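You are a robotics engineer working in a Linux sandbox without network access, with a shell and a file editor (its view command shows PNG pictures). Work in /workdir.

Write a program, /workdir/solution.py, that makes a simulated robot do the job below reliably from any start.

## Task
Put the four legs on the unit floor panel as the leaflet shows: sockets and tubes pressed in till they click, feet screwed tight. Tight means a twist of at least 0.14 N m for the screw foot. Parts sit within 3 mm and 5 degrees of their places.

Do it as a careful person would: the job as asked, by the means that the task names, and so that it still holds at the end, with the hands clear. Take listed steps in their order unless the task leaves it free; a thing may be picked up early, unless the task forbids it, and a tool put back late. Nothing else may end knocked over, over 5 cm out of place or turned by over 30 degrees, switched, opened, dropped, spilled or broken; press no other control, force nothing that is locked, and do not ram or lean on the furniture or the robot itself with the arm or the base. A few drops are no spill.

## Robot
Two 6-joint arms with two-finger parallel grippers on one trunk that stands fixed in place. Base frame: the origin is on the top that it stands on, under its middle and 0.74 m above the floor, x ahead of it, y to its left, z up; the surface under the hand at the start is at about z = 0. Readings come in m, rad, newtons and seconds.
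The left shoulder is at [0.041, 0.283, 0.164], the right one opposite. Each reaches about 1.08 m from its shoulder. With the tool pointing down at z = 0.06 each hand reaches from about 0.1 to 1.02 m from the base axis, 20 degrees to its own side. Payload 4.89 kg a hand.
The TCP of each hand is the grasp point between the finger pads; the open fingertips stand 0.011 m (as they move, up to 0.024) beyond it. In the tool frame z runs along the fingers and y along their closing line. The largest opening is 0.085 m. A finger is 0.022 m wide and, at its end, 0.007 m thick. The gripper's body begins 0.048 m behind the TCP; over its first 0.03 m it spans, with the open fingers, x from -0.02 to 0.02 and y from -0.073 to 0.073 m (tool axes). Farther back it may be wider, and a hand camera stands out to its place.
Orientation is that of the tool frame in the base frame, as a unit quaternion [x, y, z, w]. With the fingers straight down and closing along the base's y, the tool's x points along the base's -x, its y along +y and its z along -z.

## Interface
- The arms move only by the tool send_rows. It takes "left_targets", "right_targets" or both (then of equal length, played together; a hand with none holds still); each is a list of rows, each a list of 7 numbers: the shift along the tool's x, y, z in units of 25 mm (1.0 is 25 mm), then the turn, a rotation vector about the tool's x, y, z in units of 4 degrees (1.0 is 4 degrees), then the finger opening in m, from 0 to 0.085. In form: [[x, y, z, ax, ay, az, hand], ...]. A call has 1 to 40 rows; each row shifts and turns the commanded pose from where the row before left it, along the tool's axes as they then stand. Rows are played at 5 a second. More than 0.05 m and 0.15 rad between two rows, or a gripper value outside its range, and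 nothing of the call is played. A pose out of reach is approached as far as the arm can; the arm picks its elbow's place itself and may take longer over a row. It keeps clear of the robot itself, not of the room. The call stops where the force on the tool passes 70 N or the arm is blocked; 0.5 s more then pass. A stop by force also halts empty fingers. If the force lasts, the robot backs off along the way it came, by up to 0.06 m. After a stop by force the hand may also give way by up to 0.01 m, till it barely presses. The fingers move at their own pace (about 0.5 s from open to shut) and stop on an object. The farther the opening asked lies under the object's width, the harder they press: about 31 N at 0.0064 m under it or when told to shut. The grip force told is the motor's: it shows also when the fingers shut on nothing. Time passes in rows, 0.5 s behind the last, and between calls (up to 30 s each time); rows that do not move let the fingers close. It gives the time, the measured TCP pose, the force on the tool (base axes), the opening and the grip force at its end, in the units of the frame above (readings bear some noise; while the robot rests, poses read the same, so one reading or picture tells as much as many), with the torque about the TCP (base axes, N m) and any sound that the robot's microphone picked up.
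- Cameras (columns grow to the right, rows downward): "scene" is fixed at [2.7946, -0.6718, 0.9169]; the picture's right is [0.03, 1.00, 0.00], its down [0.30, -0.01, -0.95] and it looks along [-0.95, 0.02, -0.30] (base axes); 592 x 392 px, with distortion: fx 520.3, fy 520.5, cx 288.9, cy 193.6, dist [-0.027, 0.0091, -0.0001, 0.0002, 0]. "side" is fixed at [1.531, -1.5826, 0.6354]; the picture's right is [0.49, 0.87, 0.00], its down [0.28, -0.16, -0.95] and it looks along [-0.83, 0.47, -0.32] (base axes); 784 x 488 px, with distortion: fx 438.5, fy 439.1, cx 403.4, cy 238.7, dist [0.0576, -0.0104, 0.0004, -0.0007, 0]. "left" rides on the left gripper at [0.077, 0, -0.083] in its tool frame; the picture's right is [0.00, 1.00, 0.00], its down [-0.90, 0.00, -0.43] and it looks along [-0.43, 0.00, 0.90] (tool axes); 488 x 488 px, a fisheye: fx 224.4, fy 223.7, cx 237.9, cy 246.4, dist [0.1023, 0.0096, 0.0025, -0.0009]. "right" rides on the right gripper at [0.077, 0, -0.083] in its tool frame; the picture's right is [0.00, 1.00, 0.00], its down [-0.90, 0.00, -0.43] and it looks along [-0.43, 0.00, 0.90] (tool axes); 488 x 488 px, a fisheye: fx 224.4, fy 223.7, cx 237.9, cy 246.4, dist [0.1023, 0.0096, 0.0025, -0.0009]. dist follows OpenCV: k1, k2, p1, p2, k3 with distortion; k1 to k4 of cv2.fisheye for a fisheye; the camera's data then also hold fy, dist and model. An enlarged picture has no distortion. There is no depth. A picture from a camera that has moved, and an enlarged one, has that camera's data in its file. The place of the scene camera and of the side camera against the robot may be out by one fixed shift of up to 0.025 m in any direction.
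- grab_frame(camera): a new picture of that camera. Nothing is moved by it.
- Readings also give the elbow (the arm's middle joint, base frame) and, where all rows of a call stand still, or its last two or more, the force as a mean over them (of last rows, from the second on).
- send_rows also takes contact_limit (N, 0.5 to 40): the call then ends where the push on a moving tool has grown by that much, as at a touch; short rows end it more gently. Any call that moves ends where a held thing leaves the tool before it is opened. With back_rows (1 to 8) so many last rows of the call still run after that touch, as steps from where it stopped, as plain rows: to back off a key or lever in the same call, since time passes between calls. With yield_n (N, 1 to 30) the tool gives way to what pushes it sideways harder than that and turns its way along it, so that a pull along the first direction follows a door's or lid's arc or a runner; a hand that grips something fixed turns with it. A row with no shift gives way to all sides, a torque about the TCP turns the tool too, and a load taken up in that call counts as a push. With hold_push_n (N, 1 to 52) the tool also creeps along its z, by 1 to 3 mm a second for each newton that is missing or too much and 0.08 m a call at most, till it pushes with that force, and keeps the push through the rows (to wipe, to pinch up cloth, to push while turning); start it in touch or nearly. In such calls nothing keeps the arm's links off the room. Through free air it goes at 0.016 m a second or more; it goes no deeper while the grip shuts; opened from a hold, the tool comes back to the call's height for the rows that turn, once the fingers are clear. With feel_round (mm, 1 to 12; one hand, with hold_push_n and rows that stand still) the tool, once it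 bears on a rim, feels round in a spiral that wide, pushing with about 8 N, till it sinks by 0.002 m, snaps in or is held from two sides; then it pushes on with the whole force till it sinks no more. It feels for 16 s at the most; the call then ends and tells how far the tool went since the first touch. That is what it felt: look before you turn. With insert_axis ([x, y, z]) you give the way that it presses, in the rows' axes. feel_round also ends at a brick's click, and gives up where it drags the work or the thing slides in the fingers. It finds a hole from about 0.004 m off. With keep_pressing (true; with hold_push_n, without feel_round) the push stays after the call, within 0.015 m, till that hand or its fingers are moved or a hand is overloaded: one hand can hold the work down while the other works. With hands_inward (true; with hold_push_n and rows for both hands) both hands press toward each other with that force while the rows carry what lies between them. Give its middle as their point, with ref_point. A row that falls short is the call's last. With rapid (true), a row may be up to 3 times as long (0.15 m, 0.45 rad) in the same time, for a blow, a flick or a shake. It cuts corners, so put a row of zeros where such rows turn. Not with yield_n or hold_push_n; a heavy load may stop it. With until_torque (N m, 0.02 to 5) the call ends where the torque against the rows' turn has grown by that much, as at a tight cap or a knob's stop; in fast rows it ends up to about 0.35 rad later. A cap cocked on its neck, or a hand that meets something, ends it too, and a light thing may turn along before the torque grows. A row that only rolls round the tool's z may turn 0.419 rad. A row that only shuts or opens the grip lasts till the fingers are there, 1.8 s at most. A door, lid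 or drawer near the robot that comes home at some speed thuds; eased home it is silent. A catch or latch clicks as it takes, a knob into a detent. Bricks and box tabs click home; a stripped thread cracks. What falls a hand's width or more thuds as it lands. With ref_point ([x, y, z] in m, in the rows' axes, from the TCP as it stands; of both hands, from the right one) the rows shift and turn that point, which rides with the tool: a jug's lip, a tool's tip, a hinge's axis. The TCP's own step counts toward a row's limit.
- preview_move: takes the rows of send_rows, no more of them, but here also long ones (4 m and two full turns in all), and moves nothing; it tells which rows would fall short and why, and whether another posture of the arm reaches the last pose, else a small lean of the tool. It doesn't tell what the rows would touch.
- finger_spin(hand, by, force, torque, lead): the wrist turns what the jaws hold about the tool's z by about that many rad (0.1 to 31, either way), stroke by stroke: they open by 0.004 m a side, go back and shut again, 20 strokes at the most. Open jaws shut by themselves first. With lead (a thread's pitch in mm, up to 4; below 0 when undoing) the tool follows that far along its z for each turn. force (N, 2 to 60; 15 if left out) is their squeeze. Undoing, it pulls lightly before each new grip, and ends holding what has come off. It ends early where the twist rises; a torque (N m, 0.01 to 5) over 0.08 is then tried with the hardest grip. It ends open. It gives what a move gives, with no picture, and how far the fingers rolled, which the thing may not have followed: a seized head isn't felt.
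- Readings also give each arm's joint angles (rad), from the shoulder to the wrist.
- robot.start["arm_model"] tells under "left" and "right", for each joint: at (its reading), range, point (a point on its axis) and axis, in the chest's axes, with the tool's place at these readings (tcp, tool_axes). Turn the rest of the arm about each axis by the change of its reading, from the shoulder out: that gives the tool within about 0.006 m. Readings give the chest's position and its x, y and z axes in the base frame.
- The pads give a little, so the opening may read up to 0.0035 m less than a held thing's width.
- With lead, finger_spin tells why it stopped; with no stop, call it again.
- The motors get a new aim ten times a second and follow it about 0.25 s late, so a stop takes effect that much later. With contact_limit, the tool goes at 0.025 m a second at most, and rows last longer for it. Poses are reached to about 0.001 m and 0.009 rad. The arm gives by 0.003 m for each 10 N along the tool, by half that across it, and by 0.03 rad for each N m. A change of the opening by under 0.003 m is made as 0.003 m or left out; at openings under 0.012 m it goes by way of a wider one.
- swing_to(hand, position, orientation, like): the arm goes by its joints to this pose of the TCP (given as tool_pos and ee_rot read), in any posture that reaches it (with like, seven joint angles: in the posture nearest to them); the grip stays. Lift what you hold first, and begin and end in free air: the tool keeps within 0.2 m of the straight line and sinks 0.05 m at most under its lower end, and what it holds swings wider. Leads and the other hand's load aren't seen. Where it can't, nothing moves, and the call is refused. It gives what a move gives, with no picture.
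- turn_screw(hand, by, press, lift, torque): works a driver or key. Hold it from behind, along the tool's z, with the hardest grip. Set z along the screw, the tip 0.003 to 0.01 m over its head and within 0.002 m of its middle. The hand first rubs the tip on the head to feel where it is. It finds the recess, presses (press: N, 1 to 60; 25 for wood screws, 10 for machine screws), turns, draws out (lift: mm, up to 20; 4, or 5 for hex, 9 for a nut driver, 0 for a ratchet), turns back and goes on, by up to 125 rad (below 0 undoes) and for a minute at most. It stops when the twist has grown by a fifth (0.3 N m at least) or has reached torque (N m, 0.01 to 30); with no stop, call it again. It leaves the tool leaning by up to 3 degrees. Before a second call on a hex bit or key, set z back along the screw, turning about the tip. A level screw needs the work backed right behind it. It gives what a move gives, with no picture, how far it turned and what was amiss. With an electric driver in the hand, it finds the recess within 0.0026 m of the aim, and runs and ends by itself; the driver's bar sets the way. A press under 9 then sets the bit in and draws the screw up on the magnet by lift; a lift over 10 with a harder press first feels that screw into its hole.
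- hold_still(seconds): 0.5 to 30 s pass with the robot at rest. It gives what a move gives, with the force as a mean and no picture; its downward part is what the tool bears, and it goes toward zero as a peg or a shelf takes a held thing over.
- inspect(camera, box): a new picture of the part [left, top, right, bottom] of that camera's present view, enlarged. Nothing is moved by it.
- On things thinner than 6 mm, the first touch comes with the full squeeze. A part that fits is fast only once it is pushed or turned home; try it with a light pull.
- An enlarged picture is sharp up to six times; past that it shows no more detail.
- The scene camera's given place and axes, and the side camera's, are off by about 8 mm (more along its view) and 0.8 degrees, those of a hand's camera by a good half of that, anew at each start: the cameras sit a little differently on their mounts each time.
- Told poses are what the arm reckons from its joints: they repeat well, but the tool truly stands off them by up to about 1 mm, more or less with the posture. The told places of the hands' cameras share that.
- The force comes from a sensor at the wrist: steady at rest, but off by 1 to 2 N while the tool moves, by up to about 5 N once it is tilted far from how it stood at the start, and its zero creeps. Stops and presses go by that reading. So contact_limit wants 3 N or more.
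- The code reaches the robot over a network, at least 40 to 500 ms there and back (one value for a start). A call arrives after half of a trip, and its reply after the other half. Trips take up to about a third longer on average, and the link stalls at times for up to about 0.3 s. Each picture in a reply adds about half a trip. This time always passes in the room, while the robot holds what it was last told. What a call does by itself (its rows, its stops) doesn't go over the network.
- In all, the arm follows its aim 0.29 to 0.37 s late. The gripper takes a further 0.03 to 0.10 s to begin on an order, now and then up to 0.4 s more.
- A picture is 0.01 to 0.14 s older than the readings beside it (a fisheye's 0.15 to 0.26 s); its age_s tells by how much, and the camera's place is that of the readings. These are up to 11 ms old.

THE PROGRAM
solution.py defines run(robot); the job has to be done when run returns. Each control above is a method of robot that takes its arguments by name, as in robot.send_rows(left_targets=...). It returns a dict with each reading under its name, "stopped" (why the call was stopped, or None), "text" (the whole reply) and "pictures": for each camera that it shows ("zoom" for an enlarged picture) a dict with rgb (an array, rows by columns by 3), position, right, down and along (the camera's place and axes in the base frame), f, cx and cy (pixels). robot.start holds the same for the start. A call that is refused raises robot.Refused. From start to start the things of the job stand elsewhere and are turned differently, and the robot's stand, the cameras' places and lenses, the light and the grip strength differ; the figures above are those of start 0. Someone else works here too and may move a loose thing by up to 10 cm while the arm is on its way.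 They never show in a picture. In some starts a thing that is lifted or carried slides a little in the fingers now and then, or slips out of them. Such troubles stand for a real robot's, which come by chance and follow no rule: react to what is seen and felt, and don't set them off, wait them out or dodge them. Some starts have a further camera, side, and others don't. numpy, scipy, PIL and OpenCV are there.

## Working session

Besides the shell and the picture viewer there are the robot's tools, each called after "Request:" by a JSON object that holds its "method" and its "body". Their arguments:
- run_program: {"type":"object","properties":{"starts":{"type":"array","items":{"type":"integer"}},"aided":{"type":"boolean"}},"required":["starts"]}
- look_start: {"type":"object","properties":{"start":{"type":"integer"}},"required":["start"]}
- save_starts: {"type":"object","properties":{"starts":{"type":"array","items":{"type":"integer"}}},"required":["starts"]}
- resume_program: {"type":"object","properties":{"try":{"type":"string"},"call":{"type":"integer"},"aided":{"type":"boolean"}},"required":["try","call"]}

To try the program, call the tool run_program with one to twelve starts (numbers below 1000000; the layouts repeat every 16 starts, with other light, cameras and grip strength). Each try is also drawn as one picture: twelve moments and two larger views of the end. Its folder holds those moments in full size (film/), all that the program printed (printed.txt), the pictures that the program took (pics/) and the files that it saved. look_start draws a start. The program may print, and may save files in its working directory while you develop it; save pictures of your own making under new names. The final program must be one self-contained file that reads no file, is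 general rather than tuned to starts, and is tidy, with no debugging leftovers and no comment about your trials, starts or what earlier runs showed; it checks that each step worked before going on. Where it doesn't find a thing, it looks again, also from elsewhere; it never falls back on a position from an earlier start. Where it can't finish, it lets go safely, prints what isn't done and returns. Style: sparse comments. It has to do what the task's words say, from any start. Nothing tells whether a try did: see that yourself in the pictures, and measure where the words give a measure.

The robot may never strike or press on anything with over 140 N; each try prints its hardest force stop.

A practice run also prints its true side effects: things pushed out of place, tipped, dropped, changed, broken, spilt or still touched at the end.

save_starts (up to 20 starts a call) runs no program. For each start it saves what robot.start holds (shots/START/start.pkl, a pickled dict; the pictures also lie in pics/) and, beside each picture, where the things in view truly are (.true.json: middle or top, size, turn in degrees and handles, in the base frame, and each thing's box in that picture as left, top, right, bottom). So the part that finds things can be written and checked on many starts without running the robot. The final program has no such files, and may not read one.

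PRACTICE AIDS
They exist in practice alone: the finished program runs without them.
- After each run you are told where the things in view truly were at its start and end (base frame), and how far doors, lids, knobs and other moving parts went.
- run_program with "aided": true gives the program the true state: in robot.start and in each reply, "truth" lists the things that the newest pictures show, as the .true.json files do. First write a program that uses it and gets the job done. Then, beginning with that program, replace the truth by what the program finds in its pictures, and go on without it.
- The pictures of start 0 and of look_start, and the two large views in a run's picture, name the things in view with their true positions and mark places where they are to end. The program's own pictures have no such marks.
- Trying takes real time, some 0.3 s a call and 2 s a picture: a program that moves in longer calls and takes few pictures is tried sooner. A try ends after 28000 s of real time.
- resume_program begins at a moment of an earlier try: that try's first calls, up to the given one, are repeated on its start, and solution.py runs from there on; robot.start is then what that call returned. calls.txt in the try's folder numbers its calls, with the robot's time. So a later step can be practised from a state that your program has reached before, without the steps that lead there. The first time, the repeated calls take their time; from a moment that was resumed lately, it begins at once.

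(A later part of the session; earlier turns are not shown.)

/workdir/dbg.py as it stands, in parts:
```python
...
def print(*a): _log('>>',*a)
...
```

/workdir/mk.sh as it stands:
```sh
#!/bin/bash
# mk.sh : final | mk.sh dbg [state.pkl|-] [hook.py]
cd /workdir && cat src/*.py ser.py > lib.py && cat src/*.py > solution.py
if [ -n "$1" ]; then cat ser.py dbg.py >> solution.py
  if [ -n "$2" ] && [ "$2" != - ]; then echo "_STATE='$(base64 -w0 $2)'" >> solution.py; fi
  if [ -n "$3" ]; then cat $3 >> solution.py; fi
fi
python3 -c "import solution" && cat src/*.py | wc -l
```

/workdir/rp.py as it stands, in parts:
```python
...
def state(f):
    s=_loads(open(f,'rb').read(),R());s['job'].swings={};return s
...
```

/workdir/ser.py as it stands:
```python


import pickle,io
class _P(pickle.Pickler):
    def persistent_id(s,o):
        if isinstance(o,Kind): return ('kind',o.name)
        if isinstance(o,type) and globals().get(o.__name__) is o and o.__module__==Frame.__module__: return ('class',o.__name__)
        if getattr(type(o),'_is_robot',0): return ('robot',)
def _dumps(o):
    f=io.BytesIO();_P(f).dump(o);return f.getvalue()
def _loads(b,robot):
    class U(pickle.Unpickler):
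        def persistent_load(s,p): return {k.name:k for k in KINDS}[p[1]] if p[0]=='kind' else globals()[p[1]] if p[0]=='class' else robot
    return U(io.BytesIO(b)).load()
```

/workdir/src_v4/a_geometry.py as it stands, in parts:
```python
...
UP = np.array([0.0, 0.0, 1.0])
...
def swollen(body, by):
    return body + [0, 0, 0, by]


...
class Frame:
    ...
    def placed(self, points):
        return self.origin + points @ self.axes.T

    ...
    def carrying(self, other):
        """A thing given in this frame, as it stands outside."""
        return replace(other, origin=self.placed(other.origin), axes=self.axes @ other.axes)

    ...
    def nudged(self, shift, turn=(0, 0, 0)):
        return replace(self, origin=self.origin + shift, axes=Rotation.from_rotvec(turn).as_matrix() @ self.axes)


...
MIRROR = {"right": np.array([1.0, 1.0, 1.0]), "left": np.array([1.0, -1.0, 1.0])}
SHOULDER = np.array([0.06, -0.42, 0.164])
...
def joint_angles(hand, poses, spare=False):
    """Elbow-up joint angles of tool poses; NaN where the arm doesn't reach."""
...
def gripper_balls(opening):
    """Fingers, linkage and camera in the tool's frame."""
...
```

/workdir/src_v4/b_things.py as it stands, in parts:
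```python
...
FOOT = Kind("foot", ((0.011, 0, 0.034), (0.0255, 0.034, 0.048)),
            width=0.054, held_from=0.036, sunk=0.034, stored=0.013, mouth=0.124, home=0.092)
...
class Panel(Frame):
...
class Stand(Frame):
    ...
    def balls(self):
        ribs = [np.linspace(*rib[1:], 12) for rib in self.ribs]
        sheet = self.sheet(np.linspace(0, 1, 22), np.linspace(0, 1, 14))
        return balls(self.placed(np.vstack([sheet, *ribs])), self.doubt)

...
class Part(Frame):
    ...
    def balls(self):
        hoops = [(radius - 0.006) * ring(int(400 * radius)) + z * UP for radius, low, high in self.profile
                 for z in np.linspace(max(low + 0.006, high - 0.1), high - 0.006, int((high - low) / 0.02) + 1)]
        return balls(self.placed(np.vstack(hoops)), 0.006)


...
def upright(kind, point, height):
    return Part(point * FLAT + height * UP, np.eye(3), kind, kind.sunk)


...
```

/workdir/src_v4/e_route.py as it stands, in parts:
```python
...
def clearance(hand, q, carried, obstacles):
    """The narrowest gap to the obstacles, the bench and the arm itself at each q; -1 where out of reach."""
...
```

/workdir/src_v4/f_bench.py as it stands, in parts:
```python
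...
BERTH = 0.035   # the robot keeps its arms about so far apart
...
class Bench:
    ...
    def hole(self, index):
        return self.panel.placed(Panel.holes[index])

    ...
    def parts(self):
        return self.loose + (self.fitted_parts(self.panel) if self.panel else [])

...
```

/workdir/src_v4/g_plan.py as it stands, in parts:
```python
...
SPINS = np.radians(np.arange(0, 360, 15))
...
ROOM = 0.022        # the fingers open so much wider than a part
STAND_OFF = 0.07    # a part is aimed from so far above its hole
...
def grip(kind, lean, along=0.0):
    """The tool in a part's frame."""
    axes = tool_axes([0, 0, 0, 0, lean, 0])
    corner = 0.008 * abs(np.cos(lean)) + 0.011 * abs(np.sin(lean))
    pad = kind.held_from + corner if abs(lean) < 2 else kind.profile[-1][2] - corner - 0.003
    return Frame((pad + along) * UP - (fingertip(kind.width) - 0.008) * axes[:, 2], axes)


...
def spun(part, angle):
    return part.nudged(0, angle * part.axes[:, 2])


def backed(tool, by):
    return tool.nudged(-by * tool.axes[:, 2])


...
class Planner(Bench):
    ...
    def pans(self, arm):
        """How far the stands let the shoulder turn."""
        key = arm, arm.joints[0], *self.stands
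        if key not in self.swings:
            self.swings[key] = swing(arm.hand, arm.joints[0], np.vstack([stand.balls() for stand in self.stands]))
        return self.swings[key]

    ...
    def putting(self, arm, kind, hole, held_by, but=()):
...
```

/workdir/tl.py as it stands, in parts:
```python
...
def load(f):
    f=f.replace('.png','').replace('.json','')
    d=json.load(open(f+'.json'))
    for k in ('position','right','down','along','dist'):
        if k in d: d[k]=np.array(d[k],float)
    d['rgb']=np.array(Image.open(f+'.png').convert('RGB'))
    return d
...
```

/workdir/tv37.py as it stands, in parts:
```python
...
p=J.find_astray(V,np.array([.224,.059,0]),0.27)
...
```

```bash
cd /workdir && cat src/d_arm.py src/e_route.py src/a_geometry.py
```

```text
# ---------------------------------------------------------------- moving an arm

class Trouble(Exception):
    """A step didn't go as planned."""


def steps(tcp, axes):
    """Shifts and turns from each pose to the next, in the tool's axes."""
    shift = np.einsum("nji,nj->ni", axes[:-1], np.diff(tcp, axis=0))
    return shift, Rotation.from_matrix(axes[:-1].transpose(0, 2, 1) @ axes[1:]).as_rotvec()


def sampled(hand, curve, stride):
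    """Joint angles along curve(t), t from 0 to 1, one for each row of a call."""
    rough = curve(np.linspace(0, 1, 13)[:, None])
    if np.isnan(rough).any():
        return rough
    shift, turn = steps(*skeleton(hand, rough)[1:])
    rows = 12 * max(np.linalg.norm(shift, axis=1).max() / stride, np.linalg.norm(turn, axis=1).max() / 0.12)
    return curve(np.linspace(0, 1, int(rows) + 2)[:, None])


def arc(hand, start, goal, stride=0.035):
    return sampled(hand, lambda t: start + t * (goal - start), stride)


def line(hand, start, goal, stride=0.025):
    change = goal - start
    pan, *_, spin = np.nan_to_num(np.diff(joint_angles(hand, [start, goal]), axis=0)[0])
    yaw = (pan - spin) * MIRROR[hand][1]
    change[3] = yaw + wrapped(change[3] - yaw)
    return sampled(hand, lambda t: joint_angles(hand, start + t * change), stride)


class Arm:
    def __init__(self, robot, hand):
        self.robot, self.hand = robot, hand
        self.opening = WIDE_OPEN
        self.held = None
        self.mount = np.zeros(6)
        self.clicks = 0
        self.read(robot.start)
        self.parked = self.balls()

    def read(self, reply):
        hand = self.hand
        self.tool = Frame(np.array(reply[hand + "_tool_pos"]), Rotation.from_quat(reply[hand + "_ee_rot"]).as_matrix())
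        self.joints = np.delete(reply[hand + "_joint angles"], 2)
        self.width = reply[hand + "_gripper_width"]
        self.pull = -reply[hand + "_force"][2]
        self.twist = reply[hand + "_ft_torque"][2]
        self.stopped = reply["stopped"]
        self.leaning, self.short = "leant on" in reply["text"], "out of reach" in reply["text"]
        self.clicks += "snap" in reply["text"]

    def carried(self):
        if self.held is None:
            return gripper_balls(self.opening)
        slid = self.held.nudged(-0.25 * self.held.length * self.held.axes[:, 2])
        return np.vstack([gripper_balls(self.width), self.held.balls(), slid.balls()])

    def balls(self):
        return arm_balls(self.hand, self.joints, gripper_balls(self.width))[0]

    def call(self, control, **arguments):
        try:
            self.read(control(**arguments))
        except self.robot.Refused as reason:
            raise Trouble(f"the {self.hand} arm refuses: {reason}") from None

    def send(self, rows, **options):
        rows = [[*map(float, row), self.opening] for row in rows]
        leant = self.leaning
        self.call(self.robot.send_rows, **{self.hand + "_targets": rows}, **options)
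        if self.held and self.width < self.held.kind.width - 0.008:
            name, self.held = self.held.kind.name, None
            raise Trouble(f"the {name} has left the {self.hand} hand")
        if self.leaning and not leant:
            raise Trouble(f"the {self.hand} arm has met something")
        if self.short or (self.stopped and not options):
            raise Trouble(f"the {self.hand} arm didn't get there: {self.stopped or 'out of reach'}")

    def follow(self, path, **options):
        if np.isnan(path).any():
            raise Trouble(f"out of the {self.hand} arm's reach")
        for first in range(1, len(path), 40):
            _, tcp, axes = skeleton(self.hand, path[first:first + 40])
            shift, turn = steps(np.vstack([self.tool.origin, tcp]), np.concatenate([[self.tool.axes], axes]))
            self.send(np.c_[shift / 0.025, np.degrees(turn) / 4], **options)
            if self.stopped:
                break

    def move(self, goal, stride=0.025, **options):
        self.follow(line(self.hand, self.tool.pose, goal.pose, stride), **options)

    def wait(self, rows=1, **options):
        self.send(np.zeros((rows, 6)), **options)

    def fingers(self, opening):
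        self.opening = opening
        self.wait(2)

    def steady_twist(self):
        readings = []
        for _ in range(2):
            self.wait()
            readings.append(self.twist)
        return np.mean(readings)

    def roll(self, angle, step, **options):
        rows = int(np.ceil(abs(angle) / step))
        self.send([[0, 0, 0, 0, 0, np.degrees(angle / rows) / 4]] * rows, **options)

    def stand_up(self):
        """Lifts the hand and draws the upper arm back, elbow up, without turning the shoulder."""
        pan, lift, *_, spin = self.joints
        if np.abs(joint_angles(self.hand, self.tool.pose) - self.joints).max() < 0.1:
            self.move(self.tool.nudged(max(0.4 - self.tool.origin[2], 0) * UP))
            self.follow(arc(self.hand, self.joints, folded(pan, np.clip(lift - 0.2, -0.8, -0.2), spin)))
            return
        for lift, elbow in (-0.7, 0.9), (-0.7, 1.6):
            goal = np.array([pan, lift, elbow, lift + elbow, np.pi / 2, spin])
            for q in np.linspace(self.joints, goal, 4)[1:]:
                tool = tool_at(self.hand, q)
                self.call(self.robot.swing_to, hand=self.hand, like=np.insert(q, 2, 0).tolist(),
                          position=tool.origin.tolist(), orientation=Rotation.from_matrix(tool.axes).as_quat().tolist())


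def aimed(hand, wrist, target):
    """Joint angles that keep the wrist where it is and point the fingers at the target."""
    way = unit(target - wrist)
    yaw, pitch = np.arctan2(way[1], way[0]), np.arccos(-way[2])
    tcp = wrist + HAND * way
    q = joint_angles(hand, [[*tcp, yaw, pitch, 0], [*tcp, yaw + np.pi, -pitch, 0]], spare=True)
    return q[np.argmin(np.nan_to_num(np.abs(q[:, 5]), nan=9))]


# ---------------------------------------------------------------- finding a free way

DICE = np.random.default_rng(0)
DRAWN_IN = (-0.6, -0.3, -0.9)   # angles of the upper arm at which it may swing past a stand


def clearance(hand, q, carried, obstacles):
    """The narrowest gap to the obstacles, the bench and the arm itself at each q; -1 where out of reach."""
    q = np.atleast_2d(q)
    out = np.full(len(q), -1.0)
    reached = ~np.isnan(q[:, 0])
    if reached.any():
        bodies = arm_balls(hand, q[reached], carried)
        floor = np.where(bodies[..., 3] > 0.015, 0.02, -0.01)   # only fingers and parts go down among the boards
        itself = [gap(body[-len(carried):], np.vstack([body[:ROOT_BALLS], PEDESTAL[hand]])) - 0.017 for body in bodies]
        beside = [gap(body, obstacles) for body in bodies]
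        out[reached] = np.min([beside, (bodies[..., 2] - bodies[..., 3] - floor).min(1), itself], 0)
    return out


def swing(hand, pan, obstacles):
    """From where to where the drawn-in arm can swing, starting at this angle of its shoulder."""
    pans = np.arange(-3, 3.01, 0.1)
    rooms = [clearance(hand, [folded(angle, lift) for angle in pans], gripper_balls(0), obstacles) for lift in DRAWN_IN]
    shut = pans[np.max(rooms, 0) < 0.006]
    return np.max(shut[shut < pan], initial=-np.pi), np.min(shut[shut > pan], initial=np.pi)


def raised(hand, pose, height):
    """The pose lifted to a height, and drawn in as far as the reach asks."""
    inward = unit((SHOULDER * MIRROR[hand] - pose[:3]) * FLAT)
    poses = np.array([shifted(pose, max(height - pose[2], 0) * UP + by * inward) for by in np.arange(0, 0.3, 0.02)])
    return poses[np.argmax(~np.isnan(joint_angles(hand, poses, spare=True)[:, 0]))]


def route(hand, start, goal, carried, obstacles, loaded=False):
    """The lowest roomy way between two poses, else the least narrow one, as a list of joint paths; or None."""
    stride = 0.02 if loaded else 0.035
    ends = clearance(hand, joint_angles(hand, [start, goal]), carried, obstacles)
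    roomy, narrowest = np.minimum([0.02, 0.005], ends.min() - 0.003)

    def ways():
        yield [line(hand, start, goal, stride)]
        for height in max(start[2], goal[2]) + np.array([0, 0.02, 0.04, 0.07, 0.11, 0.16, 0.22, 0.3]):
            a, b = raised(hand, start, height), raised(hand, goal, height)
            qa, qb = joint_angles(hand, [a, b])
            up, down = line(hand, start, a, stride), line(hand, b, goal, stride)
            yield [up, line(hand, a, b, stride), down]
            yield [up, arc(hand, qa, qb, stride), down]
        for lift in DRAWN_IN:
            stops = [qa, folded(qa[0], lift, qa[5]), folded(qb[0], lift, qb[5]), qb]
            yield [up] + [arc(hand, p, q, stride) for p, q in itertools.pairwise(stops)] + [down]
        for n in range(300):
            a, b = (raised(hand, pose, pose[2] + DICE.choice([0, 0.05, 0.12])) for pose in (start, goal))
            qa, qb = joint_angles(hand, [a, b])
            via = qa + DICE.random() * (qb - qa) + DICE.normal(size=6) * (0.15 + n / 800)
            if np.abs(joint_angles(hand, tool_at(hand, np.nan_to_num(via)).pose, spare=True) - via).max() < 0.01:
                up, down = line(hand, start, a, stride), line(hand, b, goal, stride)
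                yield [up, arc(hand, qa, via, stride), arc(hand, via, qb, stride), down]

    if ends.min() < -0.5:
        return None
    best = None
    for legs in ways():
        path = np.vstack(legs)
        smooth = np.abs(np.diff(path, axis=0)).max() < 0.6
        if smooth and skeleton(hand, path)[1][:, 2].min() > min(start[2], goal[2], 0.2) - 0.01:
            room = clearance(hand, path, carried, obstacles).min()
            if room > narrowest:
                best, narrowest = [leg for leg in legs if np.ptp(leg, axis=0).max() > 1e-4], room
            if room > roomy:
                break
    return best
"""Fits the four legs (socket, tube, screw foot) to the unit floor panel.

A tool pose is [x, y, z, yaw, pitch, roll]; with all angles zero the fingers point down and
the hand's camera is on the robot's side of them.
"""
import itertools
from dataclasses import dataclass, replace
from functools import partial

import cv2
import numpy as np
from scipy import ndimage
from scipy.spatial.distance import cdist
from scipy.spatial.transform import Rotation

UP = np.array([0.0, 0.0, 1.0])
FLAT = np.array([1.0, 1.0, 0.0])


def unit(v):
    return v / (np.linalg.norm(v, axis=-1, keepdims=True) + 1e-12)


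def dot(a, b):
    return np.sum(a * b, axis=-1)


def square_to(v):
    return np.linalg.svd([v])[2][1:]


def heading(angle):
    return np.stack([np.cos(angle), np.sin(angle), np.zeros_like(angle)], -1)


def turned(vectors, angle):
    return Rotation.from_rotvec(angle * UP).apply(vectors)


def wrapped(angle):
    return (angle + np.pi) % (2 * np.pi) - np.pi


def tool_axes(pose):
    return Rotation.from_euler("ZYX", np.asarray(pose)[..., 3:] * [1, -1, 1]).as_matrix() * [-1, 1, -1]


def shifted(pose, by):
    return pose + np.r_[by, 0, 0, 0]


def balls(points, radius):
    return np.c_[np.reshape(points, (-1, 3)), np.full(np.size(points) // 3, radius)]


def swollen(body, by):
    return body + [0, 0, 0, by]


@dataclass(eq=False)
class Frame:
    origin: np.ndarray
    axes: np.ndarray

    @property
    def pose(self):
        m = self.axes * [-1, 1, -1]
        return np.r_[self.origin, np.arctan2([m[1, 0], m[2, 0], m[2, 1]], [m[0, 0], np.hypot(*m[2, 1:]), m[2, 2]])]

    @property
    def yaw(self):
        return np.arctan2(self.axes[1, 0], self.axes[0, 0])

    def placed(self, points):
        return self.origin + points @ self.axes.T

    def local(self, points):
        return (points - self.origin) @ self.axes

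    def carrying(self, other):
        """A thing given in this frame, as it stands outside."""
        return replace(other, origin=self.placed(other.origin), axes=self.axes @ other.axes)

    def seeing(self, other):
        return replace(other, origin=self.local(other.origin), axes=self.axes.T @ other.axes)

    def nudged(self, shift, turn=(0, 0, 0)):
        return replace(self, origin=self.origin + shift, axes=Rotation.from_rotvec(turn).as_matrix() @ self.axes)


# ---------------------------------------------------------------- the arms' shape

MIRROR = {"right": np.array([1.0, 1.0, 1.0]), "left": np.array([1.0, -1.0, 1.0])}
SHOULDER = np.array([0.06, -0.42, 0.164])
UPPER_ARM, FOREARM, WRIST_ASIDE, WRIST_AHEAD, HAND = 0.425, 0.392, 0.134, 0.1, 0.242
JOINTS_FROM = np.array([-2.9, -1.6, 0.1, -1.1, 0.2, -3.02])
JOINTS_TO = np.array([2.9, 1.8, 2.82, 4.7, 2.9, 3.02])
SPARE = np.array([0.1, 0.1, 0.2, 0.1, 0.1, 0.08])   # plans keep so far from those ends
MAST = balls(np.linspace([0.01, 0, 0.0], [-0.16, 0, 0.77], 40), 0.03)
PEDESTAL = {hand: balls(np.linspace(SHOULDER * FLAT, SHOULDER, 6) * m, 0.068) for hand, m in MIRROR.items()}
ROOT_BALLS = 21   # so many of an arm's balls make its shoulder and upper arm
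WIDE_OPEN = 0.085


def joint_angles(hand, poses, spare=False):
    """Elbow-up joint angles of tool poses; NaN where the arm doesn't reach."""
    poses = np.atleast_2d(poses)
    axes = tool_axes(poses)
    x, z = axes[:, :, 0] * MIRROR[hand], axes[:, :, 2] * MIRROR[hand]
    wrist = poses[:, :3] * MIRROR[hand] - HAND * z - SHOULDER
    radius = np.hypot(wrist[:, 0], wrist[:, 1])
    with np.errstate(invalid="ignore", divide="ignore"):
        pan = wrapped(np.arctan2(wrist[:, 1], wrist[:, 0]) - np.arcsin(WRIST_ASIDE / radius))
        ahead, aside = heading(pan), heading(pan + np.pi / 2)
        link = unit(np.cross(z, aside))
        out, high = dot(wrist - WRIST_AHEAD * link, ahead), dot(wrist - WRIST_AHEAD * link, UP)
        elbow = np.arccos((out**2 + high**2 - UPPER_ARM**2 - FOREARM**2) / (2 * UPPER_ARM * FOREARM))
        lift = np.arctan2(out, high) - np.arctan2(FOREARM * np.sin(elbow), UPPER_ARM + FOREARM * np.cos(elbow))
        bend = lift + elbow - np.arctan2(-link[:, 2], dot(link, ahead))
        spin = np.arctan2(-dot(x, np.cross(z, link)), -dot(x, link))
        q = np.stack([pan, lift, elbow, bend, np.arccos(dot(z, aside)), spin], 1)
    within = np.all((q > JOINTS_FROM + spare * SPARE) & (q < JOINTS_TO - spare * SPARE), 1)
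    q[~within | (radius < WRIST_ASIDE + 0.007 + 0.01 * spare)] = np.nan
    return q


def skeleton(hand, q):
    """The links (two ends and a radius each), the TCP and the tool's axes at joint angles."""
    q = np.atleast_2d(q)
    aside = heading(q[:, 0] + np.pi / 2)

    def way(angle):
        return np.sin(angle)[:, None] * heading(q[:, 0]) + np.cos(angle)[:, None] * UP

    shoulder = SHOULDER + 0 * aside
    elbow = shoulder + UPPER_ARM * way(q[:, 1])
    end = elbow + FOREARM * way(q[:, 1] + q[:, 2])
    link = way(q[:, 1] + q[:, 2] - q[:, 3] + np.pi / 2)
    wrist = end + WRIST_ASIDE * aside + WRIST_AHEAD * link
    z = np.cross(aside, link) * np.sin(q[:, 4:5]) + aside * np.cos(q[:, 4:5])
    x = -link * np.cos(q[:, 5:]) - np.cross(z, link) * np.sin(q[:, 5:])
    links = [(shoulder + 0.04 * aside, shoulder + 0.16 * aside, 0.06, 5),
             (shoulder + 0.138 * aside, elbow + 0.138 * aside, 0.052, 16),
             (elbow + 0.01 * aside, elbow + 0.147 * aside, 0.058, 5),
             (elbow, end, 0.04, 14),
             (end - 0.013 * aside, end + WRIST_ASIDE * aside, 0.042, 6),
             (wrist - 0.11 * link, wrist, 0.042, 5),
             (wrist - 0.02 * z, wrist + 0.135 * z, 0.043, 7)]
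    m = MIRROR[hand]
    return ([(a * m, b * m, r, n) for a, b, r, n in links], (wrist + HAND * z) * m,
            np.stack([x * m, np.cross(z * m, x * m), z * m], -1))


def folded(pan, lift, spin=0.0):
    """Joint angles that hold the hand high and near the shoulder, fingers down."""
    return np.array([pan, lift, 1.2 - lift, 1.2, np.pi / 2, spin])


def tool_at(hand, q):
    _, tcp, axes = skeleton(hand, q)
    return Frame(tcp[0], axes[0])


def fingertip(opening):
    return 0.023 - 0.002 * (opening / 0.04) ** 2.3


def gripper_balls(opening):
    """Fingers, linkage and camera in the tool's frame."""
    pad, tip = opening / 2 + 0.005, fingertip(opening) - 0.006
    side = np.vstack([balls([[x, pad, z] for x in (-0.006, 0.006) for z in np.linspace(tip, tip - 0.03, 5)], 0.006),
                      balls([[x, pad + 0.008, tip - 0.042] for x in (-0.007, 0.007)], 0.012),
                      balls([[0, 0.7 * pad + 0.022, -0.055], [0, 0.4 * pad + 0.035, -0.08], [0, 0.02, -0.068]], 0.02)])
    return np.vstack([side, side * [1, -1, 1, 1], [[0.08, 0, -0.098, 0.026], [0.05, 0, -0.12, 0.025]]])


def arm_balls(hand, q, carried):
    """The arm and what rides on its tool as balls: one array of [x, y, z, radius] for each q."""
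    links, tcp, axes = skeleton(hand, q)
    centres = [np.linspace(a, b, n, axis=1) for a, b, _, n in links]
    centres.append(tcp[:, None] + np.einsum("nij,kj->nki", axes, carried[:, :3]))
    radii = np.concatenate([np.full(n, r) for _, _, r, n in links] + [carried[:, 3]])
    return np.dstack([np.concatenate(centres, 1), np.tile(radii, (len(tcp), 1))])


def gap(body, obstacles):
    return (cdist(body[:, :3], obstacles[:, :3]) - obstacles[:, 3] - body[:, 3:]).min()
```

```bash
cd /workdir && ./mk.sh dbg && cat runs/057_start4011/calls.txt | wc -l
```

```text
1674
781
```

Request:
{"method": "run_program", "body": {"starts": [4011], "aided": true}}

```text
start 4011: the program ran to its end; ended at 1058 s after 504 calls; force stops 0; side effects: none; picture: runs/058_start4011/film.png
truly, at the start (base frame, m): unit floor panel middle [0.759, -0.232, 0.009], turned 81.0 degrees; leg socket middle [0.707, -0.627, 0.032], turned 91.0 degrees; leg tube middle [0.897, -0.624, 0.059], turned 91.0 degrees; screw foot middle [0.707, 0.026, 0.037], turned 87.0 degrees; leg socket middle [0.705, -0.527, 0.032], turned 91.0 degrees; leg tube middle [0.897, 0.015, 0.059], turned 87.0 degrees; screw foot middle [0.713, 0.126, 0.037], turned 87.0 degrees; leg socket middle [0.799, -0.626, 0.032], turned 91.0 degrees; leg tube middle [0.895, -0.524, 0.059], turned 91.0 degrees; screw foot middle [0.799, 0.021, 0.037], turned 87.0 degrees; leg socket middle [0.797, -0.526, 0.032], turned 91.0 degrees; leg tube middle [0.903, 0.115, 0.059], turned 87.0 degrees; screw foot middle [0.805, 0.121, 0.037], turned 87.0 degrees; unit floor leaflet middle [0.403, -0.278, 0.133], turned 99.0 degrees; unit floor parts board middle [0.81, 0.07, 0.023], turned 87.0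 degrees; brown spares box left lid wing middle [0.461, 0.409, 0.002], turned to 0.0 degrees (shut 90.0, open 0.0)
truly, at the end (base frame, m): unit floor panel middle [0.759, -0.232, 0.009], turned 80.0 degrees; leg socket middle [0.65, -0.305, 0.027], turned 112.0 degrees; leg tube middle [0.837, -0.336, 0.074], turned 107.0 degrees; screw foot middle [0.65, -0.305, 0.116], turned 64.0 degrees; leg socket middle [0.68, -0.127, 0.027], turned 122.0 degrees; leg tube middle [0.867, -0.159, 0.074], turned 72.0 degrees; screw foot middle [0.867, -0.159, 0.116], turned 65.0 degrees; leg socket middle [0.837, -0.336, 0.027], turned 121.0 degrees; leg tube middle [0.65, -0.305, 0.074], turned 106.0 degrees; screw foot middle [0.837, -0.336, 0.116], turned 68.0 degrees; leg socket middle [0.867, -0.159, 0.027], turned 122.0 degrees; leg tube middle [0.68, -0.127, 0.074], turned 72.0 degrees; screw foot middle [0.68, -0.127, 0.116], turned 82.0 degrees; brown spares box front wall middle [0.34, 0.703, 0.002], turned to 0.0 degrees (shut 90.0, open 0.0)
truly, parts that move: brown spares box left lid wing turns from 90 (shut) to 0 (open) degrees: 0 at the start, 0 to 0 on the way, 0 at the end; brown spares box front wall turns from 90 (shut) to 0 (open) degrees: 0 at the start, 0 to 0 on the way, 0 at the end; brown spares box tuck flap turns from 90 (shut) to 0 (open) degrees: -0 at the start, -0 to -0 on the way, -0 at the end
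[504 1058s] >> done
[504 1058s] end
```

```bash
cd /workdir && cat > t_screw.py <<'E'
import sys
from rp import *
for run in sys.argv[1:]:
  for f in sorted(glob.glob(f'/workdir/runs/{run}/step_*.pkl')):
    J=state(f)['job']
    slack=[n for n,leg in enumerate(J.legs) if FOOT in leg and n not in J.tight]
    if not slack: continue
    h=slack[0]
    print(run,f[-8:-4],'hole',h,J.hole(h),'working',J.working.hand,end=' | ')
    for arm in J.arms:
        c,s=J.putting(arm,FOOT,h,grip(FOOT,0))
        print(arm.hand,round(np.isfinite(c).mean(),2),round(np.minimum(c,5).mean(),2),np.round(J.pans(arm),1),end=' | ')
    print()
E
python3 t_screw.py 058_start4011; head -5 runs/057_start4011/calls.txt | cut -c1-200; tail -330 runs/057_start4011/calls.txt | cut -c1-120 | awk 'NR%1==0' | head -120
```

```text
058_start4011 0223 hole 0 [ 0.679 -0.128  0.018] working left | left 0.96 0.78 [-3.1  3.1] | right 0.96 0.7 [-3.1  3.1] | 
058_start4011 0296 hole 1 [ 0.649 -0.305  0.018] working right | left 0.0 5.0 [-3.1  3.1] | right 0.96 0.7 [-3.1  3.1] | 
058_start4011 0368 hole 2 [ 0.836 -0.337  0.018] working right | left 0.0 5.0 [-3.1  3.1] | right 0.92 0.87 [-3.1  3.1] | 
058_start4011 0437 hole 3 [ 0.867 -0.16   0.018] working right | left 0.0 5.0 [-3.1  3.1] | right 0.92 1.08 [-3.1  3.1] | 
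1 2.0 s send_rows
2 3.9 s send_rows
3 5.7 s send_rows
4 7.4 s send_rows
5 9.0 s send_rows
452 1001.6 s send_rows
453 1003.0 s send_rows
454 1012.3 s send_rows
455 1013.3 s send_rows
456 1014.2 s send_rows
457 1015.2 s send_rows
458 1016.1 s send_rows
459 1017.1 s send_rows
460 1018.9 s send_rows
461 1022.6 s send_rows
462 1023.6 s send_rows
463 1024.5 s send_rows
464 1026.6 s send_rows
465 1037.3 s send_rows
466 1038.3 s send_rows
467 1039.2 s send_rows
468 1040.6 s send_rows
469 1044.4 s send_rows
470 1045.3 s send_rows
471 1046.3 s send_rows
472 1048.3 s send_rows
473 1058.7 s send_rows
474 1059.6 s send_rows
475 1060.6 s send_rows
476 1061.5 s send_rows
477 1062.5 s send_rows
478 1063.4 s send_rows
479 1064.4 s send_rows
480 1065.4 s send_rows
481 1066.3 s send_rows
482 1067.3 s send_rows
483 1068.2 s send_rows
484 1069.2 s send_rows
485 1070.1 s send_rows
486 1071.1 s send_rows
487 1072.0 s send_rows
488 1073.0 s send_rows
489 1074.1 s send_rows
490 1075.1 s send_rows
491 1076.4 s send_rows
492 1077.8 s send_rows
493 1079.5 s send_rows
494 1083.3 s send_rows
495 1084.5 s send_rows
496 1088.5 s send_rows
497 1089.5 s send_rows
498 1089.6 s grab_frame
499 1090.6 s send_rows
500 1094.5 s send_rows
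501 1096.6 s send_rows
502 1097.9 s send_rows
503 1100.4 s send_rows
504 1105.5 s send_rows
505 1106.5 s send_rows
506 1106.5 s grab_frame
507 1108.0 s send_rows
508 1113.1 s send_rows
509 1114.5 s send_rows
510 1115.8 s send_rows
511 1121.4 s send_rows
512 1122.4 s send_rows
513 1122.5 s grab_frame
514 1123.7 s send_rows
515 1126.2 s send_rows
516 1127.1 s send_rows
517 1128.1 s send_rows
518 1129.6 s send_rows
519 1139.6 s send_rows
520 1140.5 s send_rows
521 1141.5 s send_rows
522 1142.8 s send_rows
523 1146.6 s send_rows
524 1147.5 s send_rows
525 1148.5 s send_rows
526 1150.5 s send_rows
527 1160.3 s send_rows
528 1161.2 s send_rows
529 1162.2 s send_rows
530 1163.5 s send_rows
531 1167.3 s send_rows
532 1168.3 s send_rows
533 1169.2 s send_rows
534 1170.6 s send_rows
535 1179.7 s send_rows
536 1180.7 s send_rows
537 1181.6 s send_rows
538 1183.4 s send_rows
539 1187.1 s send_rows
540 1188.1 s send_rows
541 1189.0 s send_rows
542 1191.1 s send_rows
543 1198.5 s send_rows
544 1199.5 s send_rows
545 1200.4 s send_rows
546 1201.4 s send_rows
547 1202.3 s send_rows
548 1203.3 s send_rows
549 1204.2 s send_rows
550 1205.2 s send_rows
551 1206.1 s send_rows
552 1207.1 s send_rows
553 1208.0 s send_rows
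554 1209.0 s send_rows
555 1210.3 s send_rows
556 1211.7 s send_rows
557 1213.2 s send_rows
558 1217.0 s send_rows
559 1218.2 s send_rows
560 1221.6 s send_rows
561 1222.5 s send_rows
562 1222.6 s grab_frame
563 1223.6 s send_rows
564 1227.8 s send_rows
565 1229.8 s send_rows
566 1231.2 s send_rows
567 1234.6 s send_rows
568 1235.5 s send_rows
569 1235.6 s grab_frame
570 1237.0 s send_rows
571 1241.9 s send_rows
```

View /workdir/runs/057_start4011/film.png

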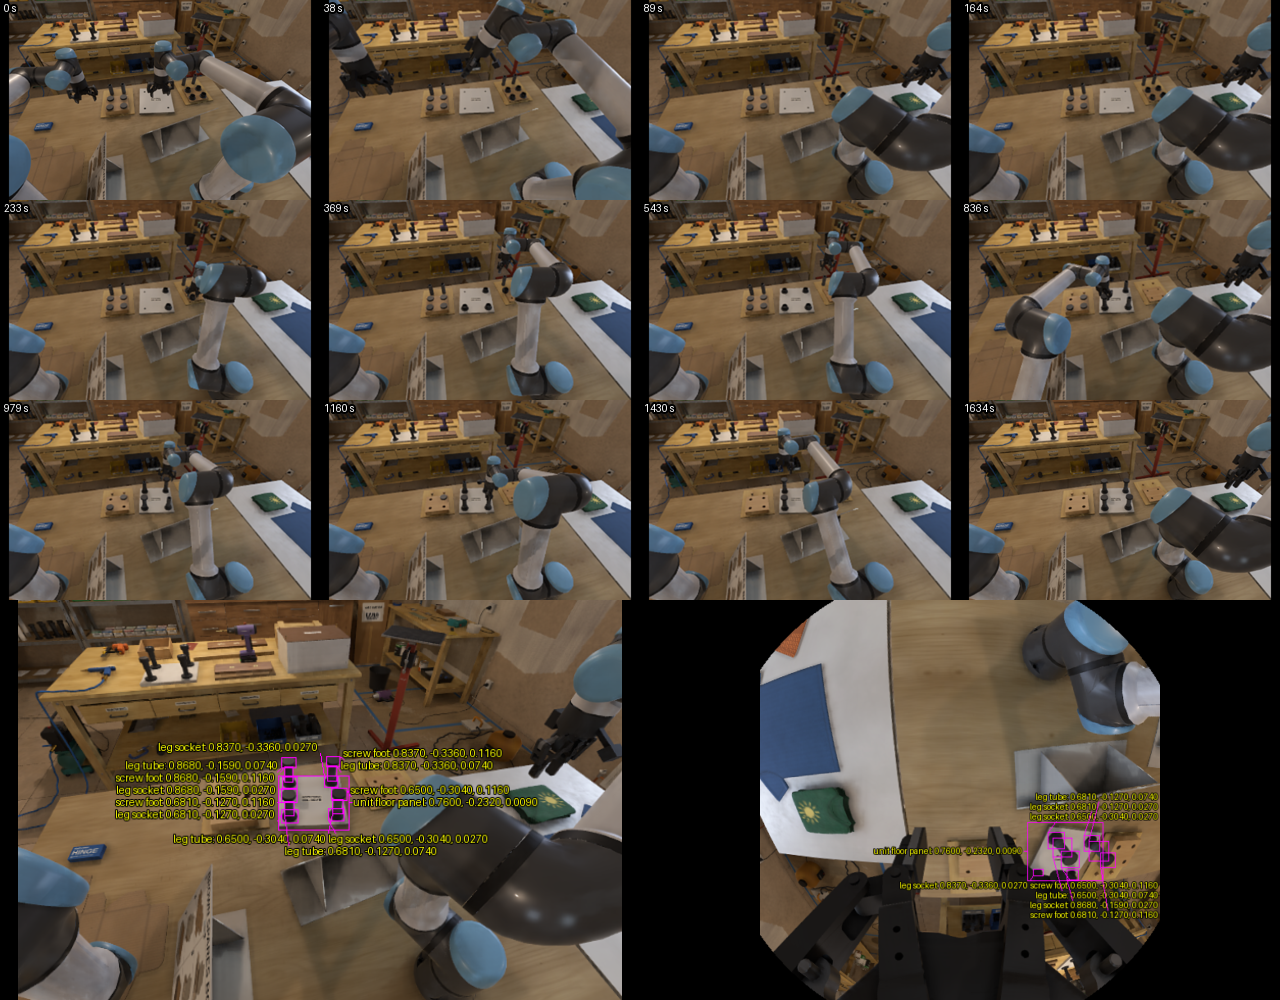

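```bash
cd /workdir && python3 - <<'E'
import glob,json,os,numpy as np
calls=[l.split() for l in open('runs/057_start4011/calls.txt')]
g=[(c[0],c[1]) for c in calls if c[-1]=='grab_frame']
fs=sorted([p for p in glob.glob('runs/057_start4011/pics/*.json') if '/000_' not in p and 'true' not in p],key=lambda p:int(os.path.basename(p).split('_')[0]))
print(len(g),len(fs))
for c,f in list(zip(g,fs[-len(g):]))[-85:]:
    j=json.load(open(f));print(c,os.path.basename(f),np.round(j['position'],2))
E
```

```text
122 122
('164', '342.8') 196_right.json [ 0.72 -0.51  0.24]
('175', '364.1') 208_right.json [ 0.85 -0.52  0.32]
('178', '368.7') 212_right.json [ 0.75 -0.5   0.32]
('181', '373.3') 215_right.json [ 0.77 -0.39  0.32]
('184', '377.9') 218_right.json [ 0.88 -0.42  0.32]
('188', '394.7') 223_right.json [ 0.83 -0.43  0.27]
('191', '399.4') 226_right.json [ 0.72 -0.42  0.27]
('194', '404.0') 229_right.json [ 0.73 -0.31  0.27]
('197', '408.6') 232_right.json [ 0.84 -0.33  0.27]
('200', '425.8') 236_right.json [ 0.67 -0.48  0.23]
('211', '453.6') 248_right.json [ 0.93 -0.21  0.32]
('214', '458.3') 251_right.json [ 0.82 -0.23  0.32]
('217', '462.9') 254_right.json [ 0.8  -0.12  0.32]
('220', '467.5') 257_right.json [ 0.91 -0.1   0.32]
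('223', '484.2') 261_right.json [ 0.79 -0.29  0.27]
('226', '488.9') 264_right.json [ 0.68 -0.3   0.27]
('229', '493.6') 267_right.json [ 0.67 -0.19  0.27]
('232', '498.2') 270_right.json [ 0.78 -0.18  0.27]
('235', '516.8') 274_right.json [ 0.78 -0.21  0.24]
('242', '527.4') 281_right.json [ 0.79 -0.16  0.21]
('250', '544.0') 290_right.json [ 0.82 -0.51  0.27]
('257', '557.5') 297_right.json [ 0.57 -0.3   0.27]
('266', '577.7') 307_right.json [ 0.77 -0.59  0.24]
('273', '591.4') 314_right.json [ 0.74 -0.34  0.26]
('284', '619.0') 326_right.json [ 0.76 -0.06  0.22]
('294', '639.7') 336_right.json [ 0.89 -0.16  0.32]
('297', '644.4') 340_right.json [ 0.78 -0.18  0.32]
('300', '649.0') 343_right.json [ 0.76 -0.07  0.32]
('303', '653.6') 346_right.json [ 0.87 -0.05  0.32]
('306', '669.2') 349_right.json [ 0.87 -0.2   0.27]
('309', '673.8') 352_right.json [ 0.76 -0.22  0.27]
('312', '678.5') 356_right.json [ 0.75 -0.12  0.27]
('315', '683.0') 359_right.json [ 0.86 -0.1   0.27]
('318', '701.7') 362_right.json [ 0.76 -0.09  0.24]
('325', '713.2') 370_right.json [ 0.77 -0.18  0.25]
('336', '743.9') 381_left.json [0.78 0.15 0.24]
('344', '759.5') 390_left.json [ 0.59 -0.08  0.26]
('354', '782.0') 400_left.json [0.73 0.14 0.25]
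('361', '794.9') 408_left.json [ 0.61 -0.09  0.33]
('368', '810.9') 415_left.json [ 0.74 -0.18  0.3 ]
('426', '945.9') 476_right.json [ 0.64 -0.01  0.25]
('433', '960.3') 483_right.json [ 0.76 -0.34  0.33]
('440', '975.3') 490_right.json [ 0.9  -0.38  0.3 ]
('498', '1089.6') 550_right.json [0.65 0.09 0.25]
('506', '1106.5') 559_right.json [ 0.57 -0.3   0.33]
('513', '1122.5') 566_right.json [ 0.72 -0.32  0.3 ]
('562', '1222.6') 617_right.json [ 0.69 -0.04  0.23]
('569', '1235.6') 624_right.json [ 0.77 -0.19  0.31]
('577', '1251.8') 632_right.json [ 0.91 -0.21  0.32]
('580', '1256.4') 635_right.json [ 0.8  -0.23  0.32]
('583', '1261.1') 638_right.json [ 0.79 -0.12  0.32]
('586', '1265.7') 641_right.json [ 0.9  -0.11  0.32]
('590', '1276.9') 645_right.json [ 0.91 -0.21  0.32]
('593', '1281.6') 648_right.json [ 0.8  -0.23  0.32]
('596', '1286.2') 652_right.json [ 0.79 -0.12  0.32]
('599', '1290.8') 655_right.json [ 0.9  -0.11  0.32]
('604', '1303.0') 660_right.json [ 0.91 -0.21  0.32]
('607', '1307.6') 663_right.json [ 0.8  -0.23  0.32]
('610', '1312.2') 666_right.json [ 0.79 -0.12  0.32]
('613', '1316.8') 669_right.json [ 0.9  -0.11  0.32]
('617', '1328.0') 673_right.json [ 0.91 -0.21  0.32]
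('620', '1332.7') 676_right.json [ 0.8  -0.23  0.32]
('623', '1337.3') 679_right.json [ 0.79 -0.12  0.32]
('626', '1341.9') 682_right.json [ 0.9  -0.11  0.32]
('631', '1354.1') 688_right.json [ 0.91 -0.21  0.32]
('634', '1358.7') 691_right.json [ 0.8  -0.23  0.32]
('637', '1363.3') 694_right.json [ 0.79 -0.12  0.32]
('640', '1367.9') 697_right.json [ 0.9  -0.11  0.32]
('645', '1380.1') 702_right.json [ 0.91 -0.21  0.32]
('648', '1384.8') 705_right.json [ 0.8  -0.23  0.32]
('651', '1389.4') 708_right.json [ 0.79 -0.12  0.32]
('654', '1394.1') 711_right.json [ 0.9  -0.11  0.32]
('659', '1406.3') 716_right.json [ 0.91 -0.21  0.32]
('662', '1411.0') 719_right.json [ 0.8  -0.23  0.32]
('665', '1415.6') 722_right.json [ 0.79 -0.12  0.32]
('668', '1420.2') 725_right.json [ 0.9  -0.11  0.32]
('673', '1432.3') 731_right.json [ 0.91 -0.21  0.32]
('676', '1437.0') 734_right.json [ 0.8  -0.23  0.32]
('679', '1441.6') 737_right.json [ 0.79 -0.12  0.32]
('682', '1446.2') 740_right.json [ 0.9  -0.11  0.32]
('686', '1457.4') 744_right.json [ 0.91 -0.21  0.32]
('689', '1462.1') 747_right.json [ 0.8  -0.23  0.32]
('692', '1466.7') 750_right.json [ 0.79 -0.12  0.32]
('695', '1471.3') 753_right.json [ 0.9  -0.11  0.32]
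('699', '1482.7') 757_right.json [ 0.94 -0.18  0.3 ]
```

```bash
cd /workdir && cat > t_screw2.py <<'E'
from rp import *
J=state('/workdir/runs/058_start4011/step_0437.pkl')['job']
print([(s.origin,np.degrees(s.yaw),s.doubt) for s in J.stands])
arm=J.arms[1];kind=FOOT;hole=3
tools=[spun(upright(kind,J.hole(hole),kind.home),spin).carrying(grip(FOOT,0)) for spin in SPINS]
above=(kind.mouth-kind.home+STAND_OFF)*UP
for t in tools[::3]:
    q=joint_angles(arm.hand,[x.pose for x in (t,backed(t,STAND_OFF),t.nudged(above))],spare=True)
    out=[]
    for name,o in [('stand%d'%i,s.balls()) for i,s in enumerate(J.stands)]+[('parts',np.vstack([p.balls() for p in J.parts()])),('other',swollen(J.arms[0].parked,BERTH))]:
        out.append((name,np.round(clearance(arm.hand,q,gripper_balls(kind.width+ROOM),o),3)))
    print(q[:,2],out)
E
python3 t_screw2.py; sed -n 1,208p src/b_things.py | grep -n "class Stand" -A45
```

```text
[(array([ 0.404, -0.278,  0.   ]), np.float64(99.41379768164343), 0.004), (array([0.151, 0.162, 0.   ]), np.float64(179.99687727827884), 0.004)]
[0.675 0.473 0.318] [('stand0', array([0.039, 0.035, 0.024])), ('stand1', array([0.084, 0.084, 0.084])), ('parts', array([0.013, 0.069, 0.084])), ('other', array([0.084, 0.084, 0.084]))]
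[0.675 0.473 0.318] [('stand0', array([0.039, 0.035, 0.024])), ('stand1', array([0.084, 0.084, 0.084])), ('parts', array([0.013, 0.068, 0.084])), ('other', array([0.084, 0.084, 0.084]))]
[0.675 0.473 0.318] [('stand0', array([0.039, 0.035, 0.024])), ('stand1', array([0.084, 0.084, 0.084])), ('parts', array([0.013, 0.069, 0.084])), ('other', array([0.084, 0.084, 0.084]))]
[0.675 0.473 0.318] [('stand0', array([0.039, 0.035, 0.024])), ('stand1', array([0.084, 0.084, 0.084])), ('parts', array([0.013, 0.068, 0.084])), ('other', array([0.084, 0.084, 0.084]))]
[nan nan nan] [('stand0', array([-1., -1., -1.])), ('stand1', array([-1., -1., -1.])), ('parts', array([-1., -1., -1.])), ('other', array([-1., -1., -1.]))]
[0.675 0.473 0.318] [('stand0', array([0.039, 0.035, 0.024])), ('stand1', array([0.084, 0.084, 0.084])), ('parts', array([0.013, 0.068, 0.084])), ('other', array([0.084, 0.084, 0.084]))]
[0.675 0.473 0.318] [('stand0', array([0.039, 0.035, 0.024])), ('stand1', array([0.084, 0.084, 0.084])), ('parts', array([0.013, 0.069, 0.084])), ('other', array([0.084, 0.084, 0.084]))]
[0.675 0.473 0.318] [('stand0', array([0.039, 0.035, 0.024])), ('stand1', array([0.084, 0.084, 0.084])), ('parts', array([0.013, 0.068, 0.084])), ('other', array([0.084, 0.084, 0.084]))]
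77:class Stand(Frame):
78-    """The leaflet, or a sign like it: a leaning sheet on a base, with two ribs behind it."""
79-    doubt: float = 0.004   # how far off its place may be
80-    tone = WHITE_ON_WOOD
81-    corners = np.array([[-0.211, -0.096, 0.004], [0.211, -0.096, 0.004], [0.211, 0.056, 0.265], [-0.211, 0.056, 0.265]])
82-    base = np.array([[-0.211, -0.096, 0.004], [0.211, -0.096, 0.004], [0.211, 0.096, 0.004], [-0.211, 0.096, 0.004]])
83-    ribs = np.array([[[x, -0.096, 0], [x, 0.096, 0], [x, 0.056, 0.26]] for x in (-0.14, 0.14)])
84-    sides = corners[[1, 3]] - corners[0]
85-    normal = unit(np.cross(*sides))
86-
87-    def sheet(self, along, up):
88-        return self.corners[0] + grid(along, up) @ self.sides
89-
90-    def covers(self, eye, points):
91-        """Which of the points it hides from the eye; all in its own frame."""
92-        return np.any([piercing(plate, eye, points) < 1 for plate in (self.corners, *self.ribs)], 0)
93-
94-    def outline(self, eye):
95-        pieces = []
96-        for plate, other in itertools.permutations([self.corners, self.base]):
97-            points, tangents, inward = border(plate, 0.012)
98-            beyond = points - 0.03 * unit(inward)
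99-            free = np.isnan([piercing(behind, eye, beyond) for behind in (other, *self.ribs)]).all(0)
100-            pieces.append((points[free], tangents[free], inward[free]))
101-        return map(np.vstack, zip(*pieces))
102-
103-    def samples(self):
104-        around = [self.sheet([-0.06, 1.06], np.linspace(0.15, 1, 6)), self.sheet(np.linspace(0, 1, 9), [1.08])]
105-        return self.sheet(np.linspace(0.03, 0.97, 9), np.linspace(0.15, 0.95, 6)), np.vstack(around)
106-
107-    def balls(self):
108-        ribs = [np.linspace(*rib[1:], 12) for rib in self.ribs]
109-        sheet = self.sheet(np.linspace(0, 1, 22), np.linspace(0, 1, 14))
110-        return balls(self.placed(np.vstack([sheet, *ribs])), self.doubt)
111-
112-    def way_to(self, goal):
113-        shift, turn = goal.origin - self.origin, wrapped(goal.yaw - self.yaw) * UP
114-        return [self.nudged(share * shift, share * turn) for share in np.linspace(0, 1, 7)]
115-
116-
117-@dataclass(eq=False)
118-class Part(Frame):
119-    kind: Kind
120-    sunk: float = 0.0
121-    fallen: bool = False
122-    tone = GREY_ON_WOOD
```

```bash
cd /workdir && cat > t_screw3.py <<'E'
from rp import *
J=state('/workdir/runs/058_start4011/step_0437.pkl')['job']
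p0=J.panel
for dx in (0,0.001,0.0015,0.002,0.005):
    J.panel=p0.nudged(np.array([dx,0,0]))
    print(dx,np.isfinite(J.putting(J.arms[1],FOOT,3,grip(FOOT,0))[0]).mean())
import json
seen={}
for d in sorted(glob.glob('/workdir/runs/0*_start*')):
    n=int(d.split('start')[1])
    st=sorted(glob.glob(d+'/step_*.pkl'))
    if len(st)<10 or int(os.path.basename(d)[:3])<40: continue
    try: a=state(st[1])['job'].panel; b=state(st[-1])['job'].panel
    except Exception as e: continue
    if a is None: continue
    seen.setdefault(n%16,[]).append((n,a,b))
def far(p):
    out=[]
    for h in p.placed(Panel.holes):
        out.append(min(np.linalg.norm((h-SHOULDER*m)[:2]) for m in MIRROR.values()))
    return max(out)
for k in sorted(seen):
    n,a,b=seen[k][0]
    print(k,a.origin[:2],round(np.degrees(a.yaw)),'far',round(far(a),3),'| moved:',[(n,np.round((b.origin-a.origin)[:2],3).tolist()) for n,a,b in seen[k] if np.linalg.norm(b.origin-a.origin)>0.015],len(seen[k]))
E
python3 t_screw3.py; grep -n "FOOT =\|TUBE =\|SOCKET =" -A2 src/b_things.py
```

```text
0 0.9166666666666666
0.001 0.9166666666666666
0.0015 0.0
0.002 0.0
0.005 0.0
0 [ 0.523 -0.131] -50 far 0.656 | moved: [] 3
1 [ 0.495 -0.081] -50 far 0.656 | moved: [] 3
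2 [ 0.501 -0.165] -33 far 0.636 | moved: [] 3
3 [ 0.513 -0.1  ] -43 far 0.669 | moved: [] 3
4 [ 0.551 -0.034] -47 far 0.732 | moved: [] 3
5 [ 0.508 -0.095] -40 far 0.67 | moved: [] 2
6 [ 0.517 -0.095] -44 far 0.674 | moved: [] 3
7 [ 0.559 -0.058] -41 far 0.732 | moved: [] 3
8 [ 0.541 -0.057] -46 far 0.712 | moved: [] 3
9 [0.52  0.137] -40 far 0.649 | moved: [] 3
10 [0.558 0.16 ] -45 far 0.679 | moved: [] 3
11 [ 0.759 -0.231] 81 far 0.849 | moved: [] 2
12 [ 0.507 -0.05 ] -43 far 0.691 | moved: [] 2
13 [0.511 0.179] -46 far 0.63 | moved: [] 3
14 [ 0.55  -0.098] -54 far 0.69 | moved: [] 2
15 [0.529 0.142] -40 far 0.655 | moved: [] 2
24:SOCKET = Kind("socket", ((0.006, 0, 0.012), (0.029, 0.012, 0.015), (0.021, 0.015, 0.042)),
25-              width=0.042, held_from=0.021, sunk=0.012, stored=0.011, mouth=0.018, home=0.006)
26:TUBE = Kind("tube", ((0.016, 0, 0.1),),
27-            width=0.032, held_from=0.052, sunk=0, stored=0.009, mouth=0.048, home=0.024)
28:FOOT = Kind("foot", ((0.011, 0, 0.034), (0.0255, 0.034, 0.048)),
29-            width=0.054, held_from=0.036, sunk=0.034, stored=0.013, mouth=0.124, home=0.092)
30-KINDS = (SOCKET, TUBE, FOOT)
```

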